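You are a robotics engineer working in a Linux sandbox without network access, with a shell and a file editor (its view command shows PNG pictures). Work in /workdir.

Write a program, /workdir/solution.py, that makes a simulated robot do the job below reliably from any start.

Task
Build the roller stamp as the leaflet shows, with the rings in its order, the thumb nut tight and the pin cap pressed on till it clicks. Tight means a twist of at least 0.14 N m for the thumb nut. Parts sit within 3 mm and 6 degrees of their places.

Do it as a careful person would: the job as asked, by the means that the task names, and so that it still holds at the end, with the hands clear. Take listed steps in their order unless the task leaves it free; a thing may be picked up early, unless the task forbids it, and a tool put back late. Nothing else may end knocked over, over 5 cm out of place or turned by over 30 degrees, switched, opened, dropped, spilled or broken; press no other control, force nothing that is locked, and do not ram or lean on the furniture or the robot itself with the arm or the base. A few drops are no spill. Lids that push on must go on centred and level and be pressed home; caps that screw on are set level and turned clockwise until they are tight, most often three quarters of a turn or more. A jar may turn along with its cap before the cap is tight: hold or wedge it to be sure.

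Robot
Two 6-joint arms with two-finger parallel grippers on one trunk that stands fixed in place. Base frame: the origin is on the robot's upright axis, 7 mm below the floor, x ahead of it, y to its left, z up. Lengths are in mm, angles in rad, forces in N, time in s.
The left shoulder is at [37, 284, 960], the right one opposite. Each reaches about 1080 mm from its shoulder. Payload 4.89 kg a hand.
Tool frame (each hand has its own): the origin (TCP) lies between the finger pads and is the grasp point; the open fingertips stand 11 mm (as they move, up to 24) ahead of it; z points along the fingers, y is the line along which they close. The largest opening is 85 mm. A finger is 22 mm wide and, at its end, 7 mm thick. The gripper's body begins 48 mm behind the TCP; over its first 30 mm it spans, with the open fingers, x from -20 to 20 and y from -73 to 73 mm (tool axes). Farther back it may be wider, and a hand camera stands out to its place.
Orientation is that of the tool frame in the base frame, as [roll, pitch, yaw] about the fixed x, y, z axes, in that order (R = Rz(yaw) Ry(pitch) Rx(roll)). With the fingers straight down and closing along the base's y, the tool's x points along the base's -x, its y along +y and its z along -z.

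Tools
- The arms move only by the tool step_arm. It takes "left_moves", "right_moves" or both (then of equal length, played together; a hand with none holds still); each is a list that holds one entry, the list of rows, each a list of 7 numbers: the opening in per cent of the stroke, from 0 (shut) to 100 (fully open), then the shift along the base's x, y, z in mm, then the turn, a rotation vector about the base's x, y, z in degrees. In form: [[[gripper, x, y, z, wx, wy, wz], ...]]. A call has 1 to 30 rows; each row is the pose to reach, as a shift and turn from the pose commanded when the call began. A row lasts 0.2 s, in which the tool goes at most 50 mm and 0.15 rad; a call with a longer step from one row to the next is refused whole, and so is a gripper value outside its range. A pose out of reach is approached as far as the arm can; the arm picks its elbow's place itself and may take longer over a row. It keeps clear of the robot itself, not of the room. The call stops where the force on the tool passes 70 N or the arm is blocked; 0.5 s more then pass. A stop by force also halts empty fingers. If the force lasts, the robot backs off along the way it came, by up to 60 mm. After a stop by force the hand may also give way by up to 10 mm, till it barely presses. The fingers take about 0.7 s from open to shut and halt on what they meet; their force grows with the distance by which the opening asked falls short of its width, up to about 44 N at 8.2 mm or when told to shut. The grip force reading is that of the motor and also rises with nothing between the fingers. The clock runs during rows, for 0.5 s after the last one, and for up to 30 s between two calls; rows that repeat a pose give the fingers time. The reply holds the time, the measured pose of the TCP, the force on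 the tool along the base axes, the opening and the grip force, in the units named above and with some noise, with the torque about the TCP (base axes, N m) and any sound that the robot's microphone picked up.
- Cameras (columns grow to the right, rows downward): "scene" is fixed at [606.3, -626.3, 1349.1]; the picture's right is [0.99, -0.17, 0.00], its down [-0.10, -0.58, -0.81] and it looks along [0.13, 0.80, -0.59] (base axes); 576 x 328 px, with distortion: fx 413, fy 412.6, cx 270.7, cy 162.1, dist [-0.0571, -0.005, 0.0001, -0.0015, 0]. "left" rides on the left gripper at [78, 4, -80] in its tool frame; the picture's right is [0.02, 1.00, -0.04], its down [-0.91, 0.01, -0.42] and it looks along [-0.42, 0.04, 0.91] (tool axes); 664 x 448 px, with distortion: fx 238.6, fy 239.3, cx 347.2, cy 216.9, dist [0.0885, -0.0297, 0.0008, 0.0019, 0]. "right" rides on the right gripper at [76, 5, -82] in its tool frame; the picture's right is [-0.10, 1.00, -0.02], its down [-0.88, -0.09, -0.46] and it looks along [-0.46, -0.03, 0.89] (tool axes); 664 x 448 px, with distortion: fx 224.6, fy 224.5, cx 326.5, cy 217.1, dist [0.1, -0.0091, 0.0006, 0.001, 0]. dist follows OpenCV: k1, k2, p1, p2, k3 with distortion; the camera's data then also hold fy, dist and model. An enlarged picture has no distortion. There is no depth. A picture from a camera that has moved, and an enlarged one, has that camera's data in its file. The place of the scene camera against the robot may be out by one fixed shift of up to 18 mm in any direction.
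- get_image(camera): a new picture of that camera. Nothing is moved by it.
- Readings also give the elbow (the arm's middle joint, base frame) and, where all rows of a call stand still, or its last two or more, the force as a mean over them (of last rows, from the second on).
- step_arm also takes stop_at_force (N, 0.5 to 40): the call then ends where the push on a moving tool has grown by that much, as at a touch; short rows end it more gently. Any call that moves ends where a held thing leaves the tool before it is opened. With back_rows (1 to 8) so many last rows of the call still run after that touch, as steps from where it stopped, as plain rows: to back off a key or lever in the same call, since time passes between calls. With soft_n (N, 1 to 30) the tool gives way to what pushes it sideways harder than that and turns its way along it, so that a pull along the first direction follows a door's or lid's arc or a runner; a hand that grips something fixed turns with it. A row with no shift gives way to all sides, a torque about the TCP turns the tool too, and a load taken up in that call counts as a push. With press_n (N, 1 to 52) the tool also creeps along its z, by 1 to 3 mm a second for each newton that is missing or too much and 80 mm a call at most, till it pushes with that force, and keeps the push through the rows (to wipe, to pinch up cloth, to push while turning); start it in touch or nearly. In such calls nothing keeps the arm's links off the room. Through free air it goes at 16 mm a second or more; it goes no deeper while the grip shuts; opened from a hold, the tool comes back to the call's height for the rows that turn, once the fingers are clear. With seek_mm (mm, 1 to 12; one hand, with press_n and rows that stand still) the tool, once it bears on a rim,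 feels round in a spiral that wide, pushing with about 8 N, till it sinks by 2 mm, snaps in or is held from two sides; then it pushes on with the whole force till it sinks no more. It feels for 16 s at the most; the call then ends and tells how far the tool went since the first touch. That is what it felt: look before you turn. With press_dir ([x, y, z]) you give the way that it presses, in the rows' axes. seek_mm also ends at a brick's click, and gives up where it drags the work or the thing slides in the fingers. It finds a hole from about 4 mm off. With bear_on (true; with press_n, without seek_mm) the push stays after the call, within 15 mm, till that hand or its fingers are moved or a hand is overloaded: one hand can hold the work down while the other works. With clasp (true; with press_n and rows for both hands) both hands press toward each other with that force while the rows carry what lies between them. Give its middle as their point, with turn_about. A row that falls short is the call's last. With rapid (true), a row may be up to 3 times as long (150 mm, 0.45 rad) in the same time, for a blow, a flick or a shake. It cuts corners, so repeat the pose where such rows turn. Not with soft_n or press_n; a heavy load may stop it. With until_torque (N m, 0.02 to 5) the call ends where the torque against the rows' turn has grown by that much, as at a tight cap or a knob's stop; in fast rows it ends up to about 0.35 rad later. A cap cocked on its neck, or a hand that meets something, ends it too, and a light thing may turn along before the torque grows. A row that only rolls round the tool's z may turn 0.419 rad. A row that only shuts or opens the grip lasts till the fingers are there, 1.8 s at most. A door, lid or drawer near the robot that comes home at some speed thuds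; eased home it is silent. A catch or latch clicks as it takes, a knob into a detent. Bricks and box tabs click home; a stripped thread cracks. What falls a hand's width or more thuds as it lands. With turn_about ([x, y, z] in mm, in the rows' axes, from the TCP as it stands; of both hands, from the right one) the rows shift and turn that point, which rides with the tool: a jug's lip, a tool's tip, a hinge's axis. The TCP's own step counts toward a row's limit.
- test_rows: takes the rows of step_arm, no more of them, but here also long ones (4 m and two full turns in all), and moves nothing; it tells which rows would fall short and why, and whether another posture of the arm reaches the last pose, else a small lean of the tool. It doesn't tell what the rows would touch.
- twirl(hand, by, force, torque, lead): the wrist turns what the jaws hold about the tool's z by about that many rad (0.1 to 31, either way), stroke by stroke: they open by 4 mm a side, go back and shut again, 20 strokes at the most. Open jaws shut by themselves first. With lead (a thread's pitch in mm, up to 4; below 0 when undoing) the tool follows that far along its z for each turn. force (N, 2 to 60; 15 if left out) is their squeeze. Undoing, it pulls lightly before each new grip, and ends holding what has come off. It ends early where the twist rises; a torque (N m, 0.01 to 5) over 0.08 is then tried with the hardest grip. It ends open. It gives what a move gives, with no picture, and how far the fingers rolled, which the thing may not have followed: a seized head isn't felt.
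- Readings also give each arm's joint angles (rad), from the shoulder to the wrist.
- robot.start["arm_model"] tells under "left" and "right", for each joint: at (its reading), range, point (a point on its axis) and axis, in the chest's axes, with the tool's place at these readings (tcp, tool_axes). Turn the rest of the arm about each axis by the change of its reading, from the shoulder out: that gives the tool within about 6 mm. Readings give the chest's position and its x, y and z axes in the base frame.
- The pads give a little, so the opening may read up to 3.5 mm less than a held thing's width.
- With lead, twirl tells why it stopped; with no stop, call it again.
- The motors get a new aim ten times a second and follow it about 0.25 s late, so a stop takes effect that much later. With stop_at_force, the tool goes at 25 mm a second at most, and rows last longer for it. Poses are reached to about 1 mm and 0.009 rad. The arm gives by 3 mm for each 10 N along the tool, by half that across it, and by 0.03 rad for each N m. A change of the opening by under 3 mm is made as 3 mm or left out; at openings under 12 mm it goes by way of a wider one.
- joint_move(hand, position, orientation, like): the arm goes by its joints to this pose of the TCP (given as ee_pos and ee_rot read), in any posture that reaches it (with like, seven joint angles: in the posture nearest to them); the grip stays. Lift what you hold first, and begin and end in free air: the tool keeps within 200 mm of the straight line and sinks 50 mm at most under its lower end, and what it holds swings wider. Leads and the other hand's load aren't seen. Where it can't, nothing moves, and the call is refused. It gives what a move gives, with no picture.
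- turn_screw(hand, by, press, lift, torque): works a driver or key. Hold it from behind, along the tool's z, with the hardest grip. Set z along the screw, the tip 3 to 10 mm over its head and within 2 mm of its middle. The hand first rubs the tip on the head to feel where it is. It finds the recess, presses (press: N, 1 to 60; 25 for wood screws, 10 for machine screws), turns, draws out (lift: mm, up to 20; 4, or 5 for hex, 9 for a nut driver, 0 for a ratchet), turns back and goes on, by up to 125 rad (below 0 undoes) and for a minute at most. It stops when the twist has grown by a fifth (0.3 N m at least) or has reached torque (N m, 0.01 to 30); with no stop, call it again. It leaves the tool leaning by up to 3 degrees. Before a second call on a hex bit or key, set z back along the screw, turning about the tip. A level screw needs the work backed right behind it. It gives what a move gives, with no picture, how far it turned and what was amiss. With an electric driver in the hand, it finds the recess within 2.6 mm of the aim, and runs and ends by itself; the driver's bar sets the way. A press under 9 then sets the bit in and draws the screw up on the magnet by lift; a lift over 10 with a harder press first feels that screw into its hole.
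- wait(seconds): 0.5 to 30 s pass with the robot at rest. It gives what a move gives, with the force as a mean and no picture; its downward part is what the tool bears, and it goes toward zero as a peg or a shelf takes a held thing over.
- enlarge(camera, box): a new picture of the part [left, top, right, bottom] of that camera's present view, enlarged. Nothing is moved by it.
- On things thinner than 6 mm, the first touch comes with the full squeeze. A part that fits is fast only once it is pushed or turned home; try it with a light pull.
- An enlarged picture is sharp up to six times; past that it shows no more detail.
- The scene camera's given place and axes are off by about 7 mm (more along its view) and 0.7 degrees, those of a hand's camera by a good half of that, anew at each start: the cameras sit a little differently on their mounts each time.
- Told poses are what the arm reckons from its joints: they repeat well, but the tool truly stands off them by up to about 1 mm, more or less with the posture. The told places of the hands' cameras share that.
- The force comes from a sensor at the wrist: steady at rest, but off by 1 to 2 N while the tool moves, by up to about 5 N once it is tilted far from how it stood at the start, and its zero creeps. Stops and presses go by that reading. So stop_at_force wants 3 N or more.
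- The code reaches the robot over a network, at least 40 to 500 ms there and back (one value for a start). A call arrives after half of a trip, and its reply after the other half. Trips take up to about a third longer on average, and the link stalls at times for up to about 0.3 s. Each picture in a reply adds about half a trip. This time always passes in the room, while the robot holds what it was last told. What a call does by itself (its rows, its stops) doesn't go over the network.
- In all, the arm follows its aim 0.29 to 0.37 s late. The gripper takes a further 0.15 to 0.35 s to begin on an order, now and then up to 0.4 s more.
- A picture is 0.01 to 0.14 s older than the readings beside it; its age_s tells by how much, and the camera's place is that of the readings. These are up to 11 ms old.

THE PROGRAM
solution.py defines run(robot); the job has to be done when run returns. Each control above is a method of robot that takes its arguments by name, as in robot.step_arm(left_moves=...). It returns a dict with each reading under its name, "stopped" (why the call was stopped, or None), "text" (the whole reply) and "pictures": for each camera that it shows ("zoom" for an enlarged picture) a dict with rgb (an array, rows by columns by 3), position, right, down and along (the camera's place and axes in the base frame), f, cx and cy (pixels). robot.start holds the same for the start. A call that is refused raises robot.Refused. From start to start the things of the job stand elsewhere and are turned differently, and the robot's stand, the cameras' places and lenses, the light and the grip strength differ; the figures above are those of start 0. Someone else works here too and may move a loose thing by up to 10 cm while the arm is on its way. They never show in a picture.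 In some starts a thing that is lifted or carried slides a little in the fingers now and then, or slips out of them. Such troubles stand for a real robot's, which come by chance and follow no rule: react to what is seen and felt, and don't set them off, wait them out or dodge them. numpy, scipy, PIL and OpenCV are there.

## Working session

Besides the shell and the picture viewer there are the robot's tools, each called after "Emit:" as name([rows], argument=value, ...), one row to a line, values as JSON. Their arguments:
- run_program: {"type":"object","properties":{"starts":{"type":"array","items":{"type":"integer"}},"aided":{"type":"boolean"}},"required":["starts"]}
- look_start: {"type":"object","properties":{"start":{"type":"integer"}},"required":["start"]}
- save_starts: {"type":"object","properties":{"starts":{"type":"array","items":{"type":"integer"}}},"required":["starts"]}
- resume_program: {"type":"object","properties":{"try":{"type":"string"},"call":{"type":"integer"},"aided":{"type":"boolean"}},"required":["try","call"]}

Start 0 reads:
t: 0.0
left_ee_pos: [521.2, 206.5, 1063.9]
left_ee_rot: [-3.141, 0.0, 3.142]
left_contact_force: [0.0, 0.0, 0.0]
left_wrist_torque: [0.0, 0.0, 0.0]
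left_gripper_width: 85.2
left_finger_force: 0.2
left_joint angles: [0.166, 0.014, 0.0, 1.759, 1.773, 1.571, 0.168]
left_elbow: [65.1, 411.8, 1385.0]
right_ee_pos: [558.9, -199.0, 1059.5]
right_ee_rot: [-3.141, 0.0, -3.141]
right_contact_force: [0.0, 0.0, 0.0]
right_wrist_torque: [0.0, 0.0, 0.0]
right_gripper_width: 85.2
right_finger_force: 0.0
right_joint angles: [0.169, 0.108, 0.0, 1.67, 1.778, 1.571, 0.169]
right_elbow: [103.9, -405.1, 1382.9]
chest position: [0.0, -0.0, 960.0]
chest axes: [[1.0, -0.0003, 0.0], [0.0003, 1.0, 0.0], [0.0, 0.0, 1.0]]
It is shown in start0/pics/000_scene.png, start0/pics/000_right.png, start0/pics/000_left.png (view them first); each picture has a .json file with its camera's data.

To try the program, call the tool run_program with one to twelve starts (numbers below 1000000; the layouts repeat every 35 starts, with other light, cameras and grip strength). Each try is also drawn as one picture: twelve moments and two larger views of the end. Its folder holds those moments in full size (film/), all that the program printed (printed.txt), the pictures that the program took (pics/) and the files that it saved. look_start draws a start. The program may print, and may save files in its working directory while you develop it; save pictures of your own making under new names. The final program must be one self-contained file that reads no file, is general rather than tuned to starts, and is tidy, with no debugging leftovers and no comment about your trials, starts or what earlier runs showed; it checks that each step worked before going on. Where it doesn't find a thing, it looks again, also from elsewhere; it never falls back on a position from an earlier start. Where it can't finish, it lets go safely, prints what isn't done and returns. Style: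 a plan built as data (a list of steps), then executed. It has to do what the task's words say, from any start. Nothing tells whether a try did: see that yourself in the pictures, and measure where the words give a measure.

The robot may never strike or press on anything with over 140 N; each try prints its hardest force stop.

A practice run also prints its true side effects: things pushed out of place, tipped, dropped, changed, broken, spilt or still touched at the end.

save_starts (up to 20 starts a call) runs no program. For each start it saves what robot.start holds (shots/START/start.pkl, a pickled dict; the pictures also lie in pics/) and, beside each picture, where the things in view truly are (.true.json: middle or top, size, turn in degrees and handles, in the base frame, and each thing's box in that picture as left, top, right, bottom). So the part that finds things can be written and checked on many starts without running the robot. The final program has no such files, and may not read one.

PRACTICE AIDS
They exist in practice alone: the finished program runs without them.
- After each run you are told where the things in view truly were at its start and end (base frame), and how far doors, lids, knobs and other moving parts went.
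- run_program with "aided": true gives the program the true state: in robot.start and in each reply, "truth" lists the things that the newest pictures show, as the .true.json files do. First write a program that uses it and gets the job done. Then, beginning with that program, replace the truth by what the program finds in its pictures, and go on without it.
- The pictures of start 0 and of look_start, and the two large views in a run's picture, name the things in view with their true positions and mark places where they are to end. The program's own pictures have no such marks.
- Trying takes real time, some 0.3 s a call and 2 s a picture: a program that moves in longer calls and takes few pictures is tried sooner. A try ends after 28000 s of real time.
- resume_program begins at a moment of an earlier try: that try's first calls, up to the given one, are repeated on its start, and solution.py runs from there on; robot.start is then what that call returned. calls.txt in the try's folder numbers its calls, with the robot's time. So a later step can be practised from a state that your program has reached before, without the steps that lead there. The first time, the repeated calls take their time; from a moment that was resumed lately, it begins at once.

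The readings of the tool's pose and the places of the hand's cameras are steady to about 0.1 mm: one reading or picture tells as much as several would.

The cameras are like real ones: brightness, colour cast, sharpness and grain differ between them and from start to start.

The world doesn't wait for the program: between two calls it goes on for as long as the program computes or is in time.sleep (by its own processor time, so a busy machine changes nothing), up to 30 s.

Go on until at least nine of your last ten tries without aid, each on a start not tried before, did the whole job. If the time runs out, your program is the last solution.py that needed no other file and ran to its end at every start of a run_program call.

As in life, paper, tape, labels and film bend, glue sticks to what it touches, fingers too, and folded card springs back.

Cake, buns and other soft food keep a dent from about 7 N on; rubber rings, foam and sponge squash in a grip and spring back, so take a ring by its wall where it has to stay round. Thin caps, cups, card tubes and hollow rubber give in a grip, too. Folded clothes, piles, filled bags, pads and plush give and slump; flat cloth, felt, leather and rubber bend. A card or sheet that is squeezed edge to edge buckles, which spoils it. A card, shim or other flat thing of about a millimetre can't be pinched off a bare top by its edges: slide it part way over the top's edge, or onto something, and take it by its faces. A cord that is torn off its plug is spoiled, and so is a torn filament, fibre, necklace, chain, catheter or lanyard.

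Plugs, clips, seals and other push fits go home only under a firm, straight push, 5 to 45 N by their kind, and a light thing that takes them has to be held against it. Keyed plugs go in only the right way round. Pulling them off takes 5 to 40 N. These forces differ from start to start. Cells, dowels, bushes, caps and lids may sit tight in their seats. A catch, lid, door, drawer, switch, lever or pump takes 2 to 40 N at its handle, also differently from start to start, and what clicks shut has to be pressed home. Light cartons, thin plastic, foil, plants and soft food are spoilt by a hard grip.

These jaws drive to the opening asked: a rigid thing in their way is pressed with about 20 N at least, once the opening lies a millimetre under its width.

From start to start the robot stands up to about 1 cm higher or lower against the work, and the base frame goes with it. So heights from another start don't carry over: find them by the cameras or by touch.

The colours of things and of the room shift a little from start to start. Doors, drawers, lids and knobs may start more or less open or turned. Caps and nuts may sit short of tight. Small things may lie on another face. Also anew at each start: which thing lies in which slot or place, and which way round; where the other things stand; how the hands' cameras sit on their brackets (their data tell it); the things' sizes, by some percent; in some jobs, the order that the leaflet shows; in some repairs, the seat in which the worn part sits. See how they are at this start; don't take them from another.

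```bash
cd /workdir; ls -laR . | head -50; cat start0/pics/*.json
```

```text
.:
total 16
drwxr-xr-x  4 agent agent 4096 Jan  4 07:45 .
drwxr-xr-x 22 root  root  4096 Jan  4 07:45 ..
drwxr-xr-x  2 agent agent 4096 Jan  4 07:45 pics
drwxr-xr-x  3 agent agent 4096 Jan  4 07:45 start0

./pics:
total 8
drwxr-xr-x 2 agent agent 4096 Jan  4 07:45 .
drwxr-xr-x 4 agent agent 4096 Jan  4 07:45 ..

./start0:
total 12
drwxr-xr-x 3 agent agent 4096 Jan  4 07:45 .
drwxr-xr-x 4 agent agent 4096 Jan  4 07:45 ..
drwxr-xr-x 2 agent agent 4096 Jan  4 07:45 pics

./start0/pics:
total 1092
drwxr-xr-x 2 agent agent   4096 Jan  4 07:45 .
drwxr-xr-x 3 agent agent   4096 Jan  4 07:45 ..
-rw-r--r-- 1 agent agent    274 Jan  1  1970 000_left.json
-rw-r--r-- 1 agent agent 374791 Jan  1  1970 000_left.png
-rw-r--r-- 1 agent agent    269 Jan  1  1970 000_right.json
-rw-r--r-- 1 agent agent 408579 Jan  1  1970 000_right.png
-rw-r--r-- 1 agent agent    276 Jan  1  1970 000_scene.json
-rw-r--r-- 1 agent agent 309117 Jan  1  1970 000_scene.png
{"position": [443.4, 210.2, 1144.4], "right": [-0.0243, 0.9991, 0.0349], "down": [0.9059, 0.0073, 0.4233], "along": [0.4227, 0.0419, -0.9053], "f": 238.6, "cx": 347.2, "cy": 216.9, "fy": 239.3, "dist": [0.0885, -0.0297, 0.0008, 0.0019, 0], "model": "radial", "age_s": 0.086}{"position": [483.3, -193.6, 1141.7], "right": [0.0962, 0.9952, 0.0158], "down": [0.884, -0.0927, 0.4582], "along": [0.4575, -0.03, -0.8887], "f": 224.6, "cx": 326.5, "cy": 217.1, "fy": 224.5, "dist": [0.1, -0.0091, 0.0006, 0.001, 0], "model": "radial", "age_s": 0.084}{"position": [606.3, -626.3, 1349.1], "right": [0.9863, -0.1652, 0.0], "down": [-0.0972, -0.5801, -0.8088], "along": [0.1336, 0.7976, -0.5881], "f": 413.0, "cx": 270.7, "cy": 162.1, "fy": 412.6, "dist": [-0.0571, -0.005, 0.0001, -0.0015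, 0], "model": "radial", "age_s": 0.095}
```

View /workdir/start0/pics/000_scene.png

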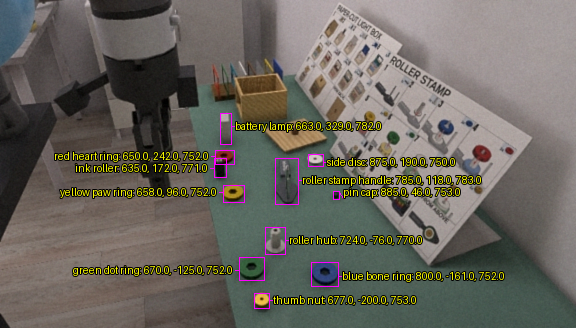

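View /workdir/start0/pics/000_right.png

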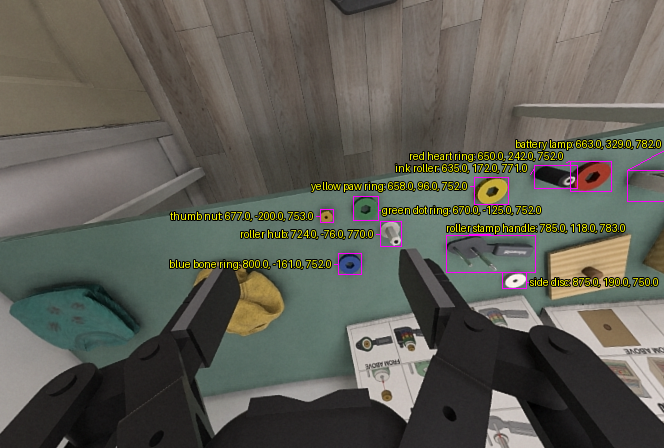

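View /workdir/start0/pics/000_left.png

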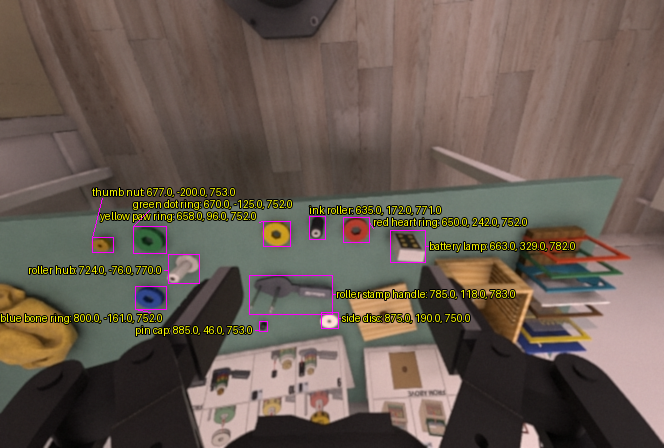

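Emit:
save_starts(starts=[0,1,2,3,4,5,6,7,8,9,10,11,12,13,14,15,16,17,18,19])

```text
shots/0: start.pkl, pics/000_scene.true.json, pics/000_right.true.json, pics/000_left.true.json
shots/1: start.pkl, pics/000_scene.true.json, pics/000_right.true.json, pics/000_left.true.json
shots/2: start.pkl, pics/000_scene.true.json, pics/000_right.true.json, pics/000_left.true.json
shots/3: start.pkl, pics/000_scene.true.json, pics/000_right.true.json, pics/000_left.true.json
shots/4: start.pkl, pics/000_scene.true.json, pics/000_right.true.json, pics/000_left.true.json
shots/5: start.pkl, pics/000_scene.true.json, pics/000_right.true.json, pics/000_left.true.json
shots/6: start.pkl, pics/000_scene.true.json, pics/000_right.true.json, pics/000_left.true.json
shots/7: start.pkl, pics/000_scene.true.json, pics/000_right.true.json, pics/000_left.true.json
shots/8: start.pkl, pics/000_scene.true.json, pics/000_right.true.json, pics/000_left.true.json
shots/9: start.pkl, pics/000_scene.true.json, pics/000_right.true.json, pics/000_left.true.json
shots/10: start.pkl, pics/000_scene.true.json, pics/000_right.true.json, pics/000_left.true.json
shots/11: start.pkl, pics/000_scene.true.json, pics/000_right.true.json, pics/000_left.true.json
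shots/12: start.pkl, pics/000_scene.true.json, pics/000_right.true.json, pics/000_left.true.json
shots/13: start.pkl, pics/000_scene.true.json, pics/000_right.true.json, pics/000_left.true.json
shots/14: start.pkl, pics/000_scene.true.json, pics/000_right.true.json, pics/000_left.true.json
shots/15: start.pkl, pics/000_scene.true.json, pics/000_right.true.json, pics/000_left.true.json
shots/16: start.pkl, pics/000_scene.true.json, pics/000_right.true.json, pics/000_left.true.json
shots/17: start.pkl, pics/000_scene.true.json, pics/000_right.true.json, pics/000_left.true.json
shots/18: start.pkl, pics/000_scene.true.json, pics/000_right.true.json, pics/000_left.true.json
shots/19: start.pkl, pics/000_scene.true.json, pics/000_right.true.json, pics/000_left.true.json
```

```bash
cd /workdir; ls shots/0 shots/0/pics; cat shots/0/pics/*scene.true.json; python -c "
import pickle
d=pickle.load(open('shots/0/start.pkl','rb'))
for k,v in d.items():
    if k!='pictures': print(k,':',v)
print({k:list(v.keys()) for k,v in d['pictures'].items()})
"; nproc; free -g; python -V; pip list 2>/dev/null
```

```text
shots/0:
pics
start.pkl

shots/0/pics:
000_left.json
000_left.png
000_left.true.json
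000_right.json
000_right.png
000_right.true.json
000_scene.json
000_scene.png
000_scene.true.json
{"time_s": 0.0, "things": [{"name": "roller stamp handle", "centre": [785.0, 118.0, 783.0], "size": [156.0, 52.0, 72.0], "yaw": -98.0, "tilt": 0, "foot_top_z": [747.0, 819.0], "box": [275, 158, 298, 204]}, {"name": "roller hub", "centre": [724.0, -76.0, 770.0], "size": [39.0, 39.0, 46.0], "yaw": -22.0, "tilt": 0, "foot_top_z": [747.0, 793.0], "box": [265, 227, 285, 254]}, {"name": "blue bone ring", "centre": [800.0, -161.0, 752.0], "size": [48.0, 47.0, 11.0], "yaw": -101.0, "tilt": 0, "foot_top_z": [747.0, 757.0], "box": [311, 262, 338, 286]}, {"name": "red heart ring", "centre": [650.0, 242.0, 752.0], "size": [48.0, 47.0, 11.0], "yaw": 44.0, "tilt": 0, "foot_top_z": [747.0, 757.0], "box": [215, 150, 234, 164]}, {"name": "yellow paw ring", "centre": [658.0, 96.0, 752.0], "size": [48.0, 47.0, 11.0], "yaw": -71.0, "tilt": 0, "foot_top_z": [747.0, 757.0], "box": [223, 185, 244, 202]}, {"name": "green dot ring", "centre": [670.0, -125.0, 752.0], "size": [48.0, 47.0, 11.0], "yaw": -122.0, "tilt": 0, "foot_top_z": [747.0, 757.0], "box": [239, 257, 264, 280]}, {"name": "side disc", "centre": [875.0, 190.0, 750.0], "size": [39.0, 39.0, 8.0], "yaw": -114.0, "tilt": 0, "foot_top_z": [747.0, 754.0], "box": [308, 154, 323, 166]}, {"name": "ink roller", "centre": [635.0, 172.0, 771.0], "size": [23.0, 23.0, 48.0], "yaw": -89.0, "tilt": 0, "foot_top_z": [747.0, 795.0], "box": [214, 158, 226, 177]}, {"name": "thumb nut", "centre": [677.0, -200.0, 753.0], "size": [25.0, 25.0, 13.0], "yaw": -117.0, "tilt": 0, "foot_top_z": [747.0, 760.0], "box": [254, 293, 269, 308]}, {"name": "pin cap", "centre": [885.0, 46.0, 753.0], "size": [14.0, 14.0, 13.0], "yaw": -37.0, "tilt": 0, "foot_top_z": [747.0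, 760.0], "box": [333, 191, 339, 199]}, {"name": "battery lamp", "centre": [663.0, 329.0, 782.0], "size": [43.0, 21.0, 72.0], "yaw": -94.0, "tilt": 0, "foot_top_z": [747.0, 818.0], "box": [220, 113, 231, 144]}]}stopped : None
text : t: 0.0
left_ee_pos: [521.2, 206.5, 1063.9]
left_ee_rot: [-3.141, 0.0, 3.142]
left_contact_force: [0.0, 0.0, 0.0]
left_wrist_torque: [0.0, 0.0, 0.0]
left_gripper_width: 85.2
left_finger_force: 0.2
left_joint angles: [0.166, 0.014, 0.0, 1.759, 1.773, 1.571, 0.168]
left_elbow: [65.1, 411.8, 1385.0]
right_ee_pos: [558.9, -199.0, 1059.5]
right_ee_rot: [-3.141, 0.0, -3.141]
right_contact_force: [0.0, 0.0, 0.0]
right_wrist_torque: [0.0, 0.0, 0.0]
right_gripper_width: 85.2
right_finger_force: 0.0
right_joint angles: [0.169, 0.108, 0.0, 1.67, 1.778, 1.571, 0.169]
right_elbow: [103.9, -405.1, 1382.9]
chest position: [0.0, -0.0, 960.0]
chest axes: [[1.0, -0.0003, 0.0], [0.0003, 1.0, 0.0], [0.0, 0.0, 1.0]]
t : 0.0
left_ee_pos : [521.2, 206.5, 1063.9]
left_ee_rot : [-3.141, 0.0, 3.142]
left_contact_force : [0.0, 0.0, 0.0]
left_wrist_torque : [0.0, 0.0, 0.0]
left_gripper_width : 85.2
left_finger_force : 0.2
left_joint angles : [0.166, 0.014, 0.0, 1.759, 1.773, 1.571, 0.168]
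left_elbow : [65.1, 411.8, 1385.0]
right_ee_pos : [558.9, -199.0, 1059.5]
right_ee_rot : [-3.141, 0.0, -3.141]
right_contact_force : [0.0, 0.0, 0.0]
right_wrist_torque : [0.0, 0.0, 0.0]
right_gripper_width : 85.2
right_finger_force : 0.0
right_joint angles : [0.169, 0.108, 0.0, 1.67, 1.778, 1.571, 0.169]
right_elbow : [103.9, -405.1, 1382.9]
chest position : [0.0, -0.0, 960.0]
chest axes : [[1.0, -0.0003, 0.0], [0.0003, 1.0, 0.0], [0.0, 0.0, 1.0]]
arm_model : {'left': {'at': [0.16633, 0.01414, 0.0, 1.75947, 1.77413, 1.57045, 0.16668], 'range': [[-2.96706, 2.96706], [-1.65806, 1.95477], [0.0, 0.0], [0.03491, 2.86234], [-1.15192, 4.76475], [-2.96706, 2.96706], [-3.05433, 3.05433]], 'point': [[60.0, 420.0, 0.0], [37.2, 283.9, 0.0], [37.2, 283.9, 0.0], [64.8, 412.1, 425.0], [443.5, 348.5, 346.0], [422.4, 223.3, 346.0], [521.1, 206.7, 246.0]], 'axis': [[0.0, 0.0, -1.0], [0.1655, 0.9862, 0.0], [0.0, 0.0, 0.0], [0.1655, 0.9862, 0.0], [-0.1655, -0.9862, 0.0], [0.9862, -0.1655, 0.0004], [-0.0004, 0.0005, 1.0]], 'slides': [False, False, False, False, False, False, False], 'tcp': [521.1, 206.6, 104.0], 'tool_axes': [[-1.0, -0.0004, -0.0004], [-0.0004, 1.0, -0.0005], [0.0004, -0.0005, -1.0]]}, 'right': {'at': [0.16965, 0.10769, 0.0, 1.6708, 1.77814, 1.57149, 0.16877], 'range': [[-2.96706, 2.96706], [-1.65806, 1.95477], [0.0, 0.0], [0.03491, 2.86234], [-1.15192, 4.76475], [-2.96706, 2.96706], [-3.05433, 3.05433]], 'point': [[60.0, -420.0, 0.0], [36.7, -284.0, 0.0], [36.7, -284.0, 0.0], [103.9, -405.4, 422.5], [481.9, -340.6, 341.7], [460.5, -215.5, 341.7], [559.0, -198.7, 241.6]], 'axis': [[0.0, 0.0, 1.0], [-0.1688, 0.9857, 0.0], [0.0, 0.0, 0.0], [-0.1688, 0.9857, 0.0], [0.1688, -0.9857, 0.0], [-0.9857, -0.1688, 0.0004], [-0.0003, -0.0008, -1.0]], 'slides': [False, False, False, False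, False, False, False], 'tcp': [559.0, -198.8, 99.6], 'tool_axes': [[-1.0, -0.0008, 0.0003], [-0.0008, 1.0, -0.0008], [-0.0003, -0.0008, -1.0]]}}
{'scene': ['position', 'right', 'down', 'along', 'f', 'cx', 'cy', 'fy', 'dist', 'model', 'age_s', 'rgb'], 'right': ['position', 'right', 'down', 'along', 'f', 'cx', 'cy', 'fy', 'dist', 'model', 'age_s', 'rgb'], 'left': ['position', 'right', 'down', 'along', 'f', 'cx', 'cy', 'fy', 'dist', 'model', 'age_s', 'rgb']}
2
               total        used        free      shared  buff/cache   available
Mem:               3           0           3           0           0           3
Swap:              0           0           0
Python 3.13.15
```

```bash
cd /workdir; cat > solution.py <<'E'
def run(robot):
    r = robot.enlarge(camera="scene", box=[330, 40, 576, 270])
    print(r["text"]); print({k:v for k,v in r["pictures"]["zoom"].items() if k!="rgb"}, r["pictures"]["zoom"]["rgb"].shape)
    r = robot.enlarge(camera="scene", box=[240, 150, 340, 210])
    print({k:v for k,v in r["pictures"]["zoom"].items() if k!="rgb"}, r["pictures"]["zoom"]["rgb"].shape)
    r = robot.enlarge(camera="scene", box=[230, 220, 350, 315])
    r = robot.enlarge(camera="left", box=[240, 260, 350, 340])
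    print({k:v for k,v in r["pictures"]["zoom"].items() if k!="rgb"}, r["pictures"]["zoom"]["rgb"].shape)
    r = robot.step_arm(left_moves=[[[100,0,0,10,0,0,0]]])
    print(r["text"], r.keys(), r["pictures"].keys())
    r = robot.get_image(camera="left")
    print(r["text"], r.keys(), r["pictures"].keys())
    r = robot.test_rows(left_moves=[[[100,500,0,-300,0,0,0],[100,700,0,-300,0,0,0]]])
    print(r["text"], r.keys())
E
python - <<'E'
import cv2, numpy as np, scipy
print(cv2.__version__, np.__version__, scipy.__version__)
ims=[cv2.imread(f'shots/{i}/pics/000_scene.png') for i in range(20)]
print([i.shape for i in ims])
ims=[cv2.resize(i,(576,328)) for i in ims]
cv2.imwrite('m1.png',np.vstack([np.hstack(ims[r*3:r*3+3]) for r in range(4)]))
E
```

```text
4.12.0 2.3.5 1.16.1
[(328, 576, 3), (328, 576, 3), (328, 576, 3), (328, 576, 3), (328, 576, 3), (328, 576, 3), (328, 576, 3), (328, 576, 3), (328, 576, 3), (328, 576, 3), (328, 576, 3), (328, 576, 3), (328, 576, 3), (328, 576, 3), (328, 576, 3), (328, 576, 3), (328, 576, 3), (328, 576, 3), (328, 576, 3), (328, 576, 3)]
```

Emit:
run_program(starts=[0], aided=true)

```text
start 0: the program ran to its end; ended at 4 s after 7 calls; force stops 0; side effects: none; picture: runs/002_start0/film.png
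truly, at the start (base frame, mm): roller stamp handle middle [785.0, 118.0, 783.0], turned -98.0 degrees; roller hub middle [724.0, -76.0, 770.0], turned -22.0 degrees; blue bone ring middle [800.0, -161.0, 752.0], turned -101.0 degrees; red heart ring middle [650.0, 242.0, 752.0], turned 44.0 degrees; yellow paw ring middle [658.0, 96.0, 752.0], turned -71.0 degrees; green dot ring middle [670.0, -125.0, 752.0], turned -122.0 degrees; side disc middle [875.0, 190.0, 750.0], turned -114.0 degrees; ink roller middle [635.0, 172.0, 771.0], turned -89.0 degrees; thumb nut middle [677.0, -200.0, 753.0], turned -117.0 degrees; pin cap middle [885.0, 46.0, 753.0], turned -37.0 degrees; battery lamp middle [663.0, 329.0, 782.0], turned -94.0 degrees
truly, at the end (base frame, mm): roller stamp handle middle [785.0, 118.0, 783.0], turned -98.0 degrees; roller hub middle [724.0, -76.0, 770.0], turned -22.0 degrees; blue bone ring middle [800.0, -161.0, 752.0], turned -101.0 degrees; red heart ring middle [650.0, 242.0, 752.0], turned 44.0 degrees; yellow paw ring middle [658.0, 96.0, 752.0], turned -71.0 degrees; green dot ring middle [670.0, -125.0, 752.0], turned -122.0 degrees; side disc middle [875.0, 190.0, 750.0], turned -114.0 degrees; ink roller middle [635.0, 172.0, 771.0], turned -89.0 degrees; thumb nut middle [677.0, -200.0, 753.0], turned -117.0 degrees; pin cap middle [885.0, 46.0, 753.0], turned -37.0 degrees; battery lamp middle [663.0, 329.0, 782.0], turned -94.0 degrees
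1.36 times; it has an f, cx and cy of its own
{'position': array([ 606.3, -626.3, 1349.1]), 'right': array([ 0.9863, -0.1652,  0.    ]), 'down': array([-0.0972, -0.5801, -0.8088]), 'along': array([ 0.1336,  0.7976, -0.5881]), 'f': 559.8, 'cx': 135.3, 'cy': 173.3, 'age_s': 0.104} (326, 576, 3)
{'position': array([ 606.3, -626.3, 1349.1]), 'right': array([ 0.9863, -0.1652,  0.    ]), 'down': array([-0.0972, -0.5801, -0.8088]), 'along': array([ 0.1336,  0.7976, -0.5881]), 'f': 2238.6, 'cx': 182.7, 'cy': 65.5, 'age_s': 0.086} (326, 576, 3)
{'position': array([ 443.4,  210.3, 1144.4]), 'right': array([-0.0246,  0.9991,  0.0348]), 'down': array([0.9059, 0.0075, 0.4233]), 'along': array([ 0.4227,  0.0419, -0.9053]), 'f': 1368.6, 'cx': 626.4, 'cy': -242.4, 'age_s': 0.093} (447, 664, 3)
t: 3.1
left_ee_pos: [521.0, 206.5, 1074.6]
left_ee_rot: [-3.141, 0.002, 3.142]
left_contact_force: [0.1, -0.6, -0.6]
left_wrist_torque: [0.08, 0.01, 0.0]
left_gripper_width: 85.2
left_finger_force: 0.2
left_joint angles: [0.166, 0.009, 0.0, 1.737, 1.747, 1.571, 0.166]
left_elbow: [63.0, 411.9, 1384.9]
right_ee_pos: [558.9, -199.0, 1059.5]
right_ee_rot: [-3.141, 0.0, -3.141]
right_contact_force: [0.0, 0.1, -0.1]
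right_wrist_torque: [-0.02, 0.0, -0.01]
right_gripper_width: 85.2
right_finger_force: 0.0
right_joint angles: [0.169, 0.108, 0.0, 1.67, 1.778, 1.571, 0.169]
right_elbow: [103.9, -405.1, 1382.9]
left joints allow a turn about the tool's z of: [3.142, -2.793]
chest position: [0.0, -0.0, 960.0]
chest axes: [[1.0, 0.0, 0.0], [0.0, 1.0, 0.0], [0.0, 0.0, 1.0]] dict_keys(['stopped', 'text', 't', 'left_ee_pos', 'left_ee_rot', 'left_contact_force', 'left_wrist_torque', 'left_gripper_width', 'left_finger_force', 'left_joint angles', 'left_elbow', 'right_ee_pos', 'right_ee_rot', 'right_contact_force', 'right_wrist_torque', 'right_gripper_width', 'right_finger_force', 'right_joint angles', 'right_elbow', "left joints allow a turn about the tool's z of", 'chest position', 'chest axes', 'truth', 'pictures']) dict_keys([])
taken dict_keys(['stopped', 'text', 'taken', 'truth', 'pictures']) dict_keys(['left'])
left hand would fall short: row 1, 2 (row 1: joint 3 at its end (1 is at the shoulder); short by 74.0 mm and 0.0 rad; no clear posture reaches the last pose from here) dict_keys(['stopped', 'text', 'left hand would fall short', 'truth', 'pictures'])
```

Emit:
save_starts(starts=[20,21,22,23,24,25,26,27,28,29,30,31,32,33,34])

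```text
shots/20: start.pkl, pics/000_scene.true.json, pics/000_right.true.json, pics/000_left.true.json
shots/21: start.pkl, pics/000_scene.true.json, pics/000_right.true.json, pics/000_left.true.json
shots/22: start.pkl, pics/000_scene.true.json, pics/000_right.true.json, pics/000_left.true.json
shots/23: start.pkl, pics/000_scene.true.json, pics/000_right.true.json, pics/000_left.true.json
shots/24: start.pkl, pics/000_scene.true.json, pics/000_right.true.json, pics/000_left.true.json
shots/25: start.pkl, pics/000_scene.true.json, pics/000_right.true.json, pics/000_left.true.json
shots/26: start.pkl, pics/000_scene.true.json, pics/000_right.true.json, pics/000_left.true.json
shots/27: start.pkl, pics/000_scene.true.json, pics/000_right.true.json, pics/000_left.true.json
shots/28: start.pkl, pics/000_scene.true.json, pics/000_right.true.json, pics/000_left.true.json
shots/29: start.pkl, pics/000_scene.true.json, pics/000_right.true.json, pics/000_left.true.json
shots/30: start.pkl, pics/000_scene.true.json, pics/000_right.true.json, pics/000_left.true.json
shots/31: start.pkl, pics/000_scene.true.json, pics/000_right.true.json, pics/000_left.true.json
shots/32: start.pkl, pics/000_scene.true.json, pics/000_right.true.json, pics/000_left.true.json
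shots/33: start.pkl, pics/000_scene.true.json, pics/000_right.true.json, pics/000_left.true.json
shots/34: start.pkl, pics/000_scene.true.json, pics/000_right.true.json, pics/000_left.true.json
```

View /workdir/m1.png

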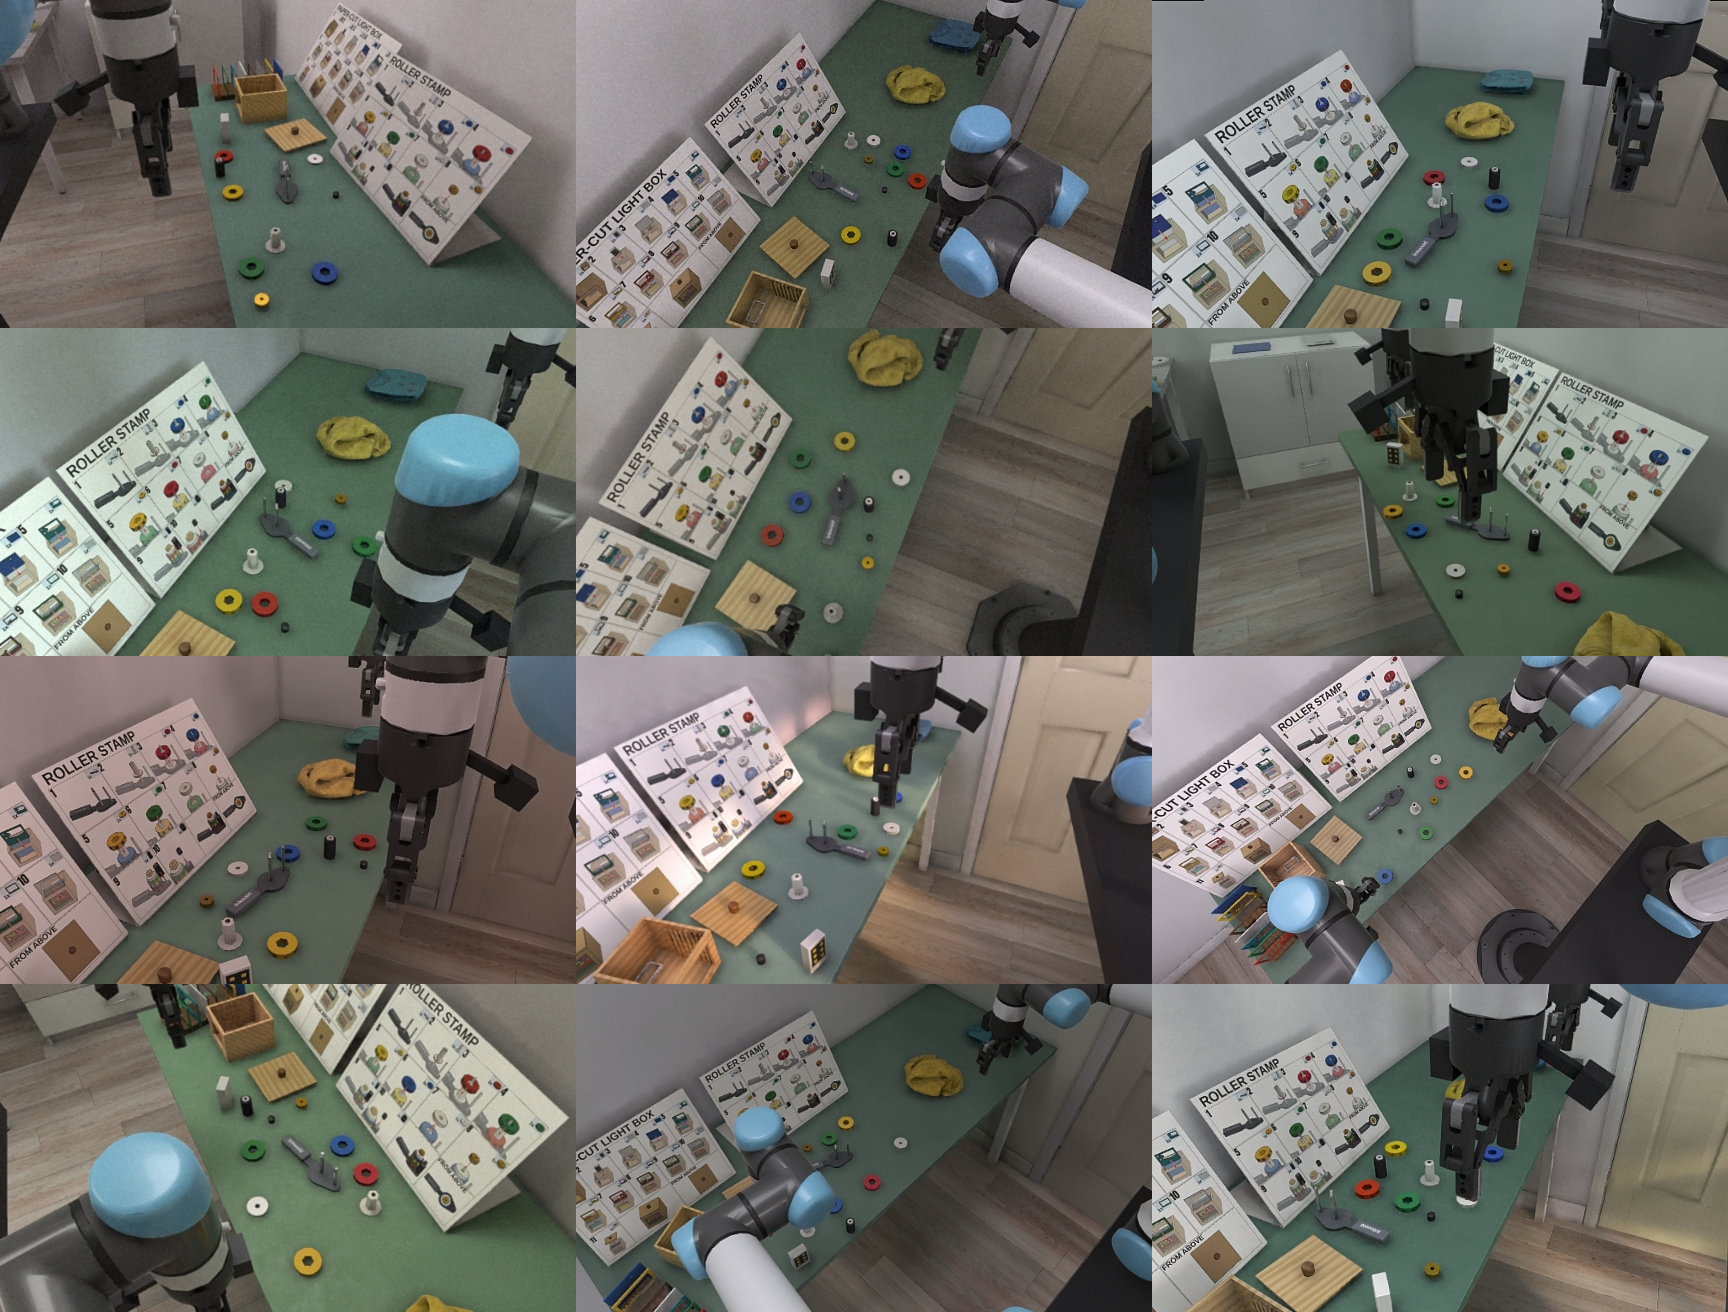

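```bash
cd /workdir; ls -R runs/002_start0 | head -50; cat runs/002_start0/printed.txt | head -5; cat runs/002_start0/calls.txt; python - <<'E'
import cv2, numpy as np, glob
fs=sorted(glob.glob('runs/002_start0/pics/*zoom*.png')); print(fs)
ims=[cv2.imread(f) for f in fs]
ims=[cv2.resize(i,(864,500),interpolation=cv2.INTER_CUBIC) for i in ims]
cv2.imwrite('m1.png',np.vstack([np.hstack(ims[r*2:r*2+2]) for r in range(2)]))
E
python - <<'E'
import json,glob,pickle
for s in range(35):
    th={}
    for f in glob.glob(f'/workdir/shots/{s}/pics/*.true.json'):
        for t in json.load(open(f))['things']: th[t['name']]=t
    d=pickle.load(open(f'/workdir/shots/{s}/start.pkl','rb'))
    print(s, d['left_ee_pos'], d['right_ee_pos'], d['pictures']['scene']['position'])
    if s<12:
      for n in sorted(th): t=th[n]; print('    ',n,t['centre'],t['size'],t['yaw'],t['tilt'],t['foot_top_z'])
E
```

```text
runs/002_start0:
calls.txt
film
film.png
pics
printed.txt
solution.py

runs/002_start0/film:
00_0s.png
01_0s.png
02_0s.png
03_0s.png
04_0s.png
05_0s.png
06_4s.png
07_4s.png
08_4s.png
09_4s.png
10_4s.png
11_4s.png

runs/002_start0/pics:
000_left.json
000_left.png
000_right.json
000_right.png
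000_scene.json
000_scene.png
001_zoom.json
001_zoom.png
002_zoom.json
002_zoom.png
003_zoom.json
003_zoom.png
004_zoom.json
004_zoom.png
006_left.json
006_left.png
1.36 times; it has an f, cx and cy of its own
{'position': array([ 606.3, -626.3, 1349.1]), 'right': array([ 0.9863, -0.1652,  0.    ]), 'down': array([-0.0972, -0.5801, -0.8088]), 'along': array([ 0.1336,  0.7976, -0.5881]), 'f': 559.8, 'cx': 135.3, 'cy': 173.3, 'age_s': 0.104} (326, 576, 3)
{'position': array([ 606.3, -626.3, 1349.1]), 'right': array([ 0.9863, -0.1652,  0.    ]), 'down': array([-0.0972, -0.5801, -0.8088]), 'along': array([ 0.1336,  0.7976, -0.5881]), 'f': 2238.6, 'cx': 182.7, 'cy': 65.5, 'age_s': 0.086} (326, 576, 3)
{'position': array([ 443.4,  210.3, 1144.4]), 'right': array([-0.0246,  0.9991,  0.0348]), 'down': array([0.9059, 0.0075, 0.4233]), 'along': array([ 0.4227,  0.0419, -0.9053]), 'f': 1368.6, 'cx': 626.4, 'cy': -242.4, 'age_s': 0.093} (447, 664, 3)
t: 3.1
1 0.2 s enlarge
2 0.7 s enlarge
3 1.2 s enlarge
4 1.7 s enlarge
5 3.1 s step_arm
6 3.4 s get_image
7 3.9 s test_rows
['runs/002_start0/pics/001_zoom.png', 'runs/002_start0/pics/002_zoom.png', 'runs/002_start0/pics/003_zoom.png', 'runs/002_start0/pics/004_zoom.png']
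0 [521.2, 206.5, 1063.9] [558.9, -199.0, 1059.5] [ 606.3 -626.3 1349.1]
     battery lamp [663.0, 329.0, 782.0] [43.0, 21.0, 72.0] -94.0 0 [747.0, 818.0]
     blue bone ring [800.0, -161.0, 752.0] [48.0, 47.0, 11.0] -101.0 0 [747.0, 757.0]
     green dot ring [670.0, -125.0, 752.0] [48.0, 47.0, 11.0] -122.0 0 [747.0, 757.0]
     ink roller [635.0, 172.0, 771.0] [23.0, 23.0, 48.0] -89.0 0 [747.0, 795.0]
     pin cap [885.0, 46.0, 753.0] [14.0, 14.0, 13.0] -37.0 0 [747.0, 760.0]
     red heart ring [650.0, 242.0, 752.0] [48.0, 47.0, 11.0] 44.0 0 [747.0, 757.0]
     roller hub [724.0, -76.0, 770.0] [39.0, 39.0, 46.0] -22.0 0 [747.0, 793.0]
     roller stamp handle [785.0, 118.0, 783.0] [156.0, 52.0, 72.0] -98.0 0 [747.0, 819.0]
     side disc [875.0, 190.0, 750.0] [39.0, 39.0, 8.0] -114.0 0 [747.0, 754.0]
     thumb nut [677.0, -200.0, 753.0] [25.0, 25.0, 13.0] -117.0 0 [747.0, 760.0]
     yellow paw ring [658.0, 96.0, 752.0] [48.0, 47.0, 11.0] -71.0 0 [747.0, 757.0]
1 [528.7, 185.3, 1038.8] [639.8, -299.0, 1055.1] [ 468.3  636.4 1772. ]
     battery lamp [746.0, 294.0, 784.0] [43.0, 21.0, 72.0] -73.0 0 [748.0, 820.0]
     blue bone ring [779.0, -154.0, 754.0] [51.0, 50.0, 11.0] 55.0 0 [748.0, 760.0]
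     green dot ring [767.0, -86.0, 754.0] [51.0, 50.0, 11.0] -173.0 0 [748.0, 760.0]
     ink roller [664.0, 125.0, 774.0] [25.0, 25.0, 51.0] -133.0 0 [748.0, 800.0]
     light box lid [868.0, 267.0, 763.0] [121.0, 132.0, 30.0] -100.0 0 [748.0, 778.0]
     pin cap [759.0, -7.0, 755.0] [15.0, 15.0, 14.0] 43.0 0 [748.0, 763.0]
     red heart ring [694.0, -82.0, 754.0] [51.0, 50.0, 11.0] -94.0 0 [748.0, 760.0]
     roller hub [929.0, -105.0, 773.0] [41.0, 41.0, 49.0] 167.0 0 [748.0, 798.0]
     roller stamp handle [890.0, 58.0, 787.0] [167.0, 55.0, 77.0] -2.0 0 [748.0, 825.0]
     side disc [877.0, -150.0, 752.0] [41.0, 41.0, 8.0] 10.0 0 [748.0, 756.0]
     thumb nut [851.0, -75.0, 755.0] [27.0, 27.0, 14.0] -172.0 0 [748.0, 763.0]Traceback (most recent call last):
  File "<stdin>", line 9, in <module>
KeyError: 'size'
```

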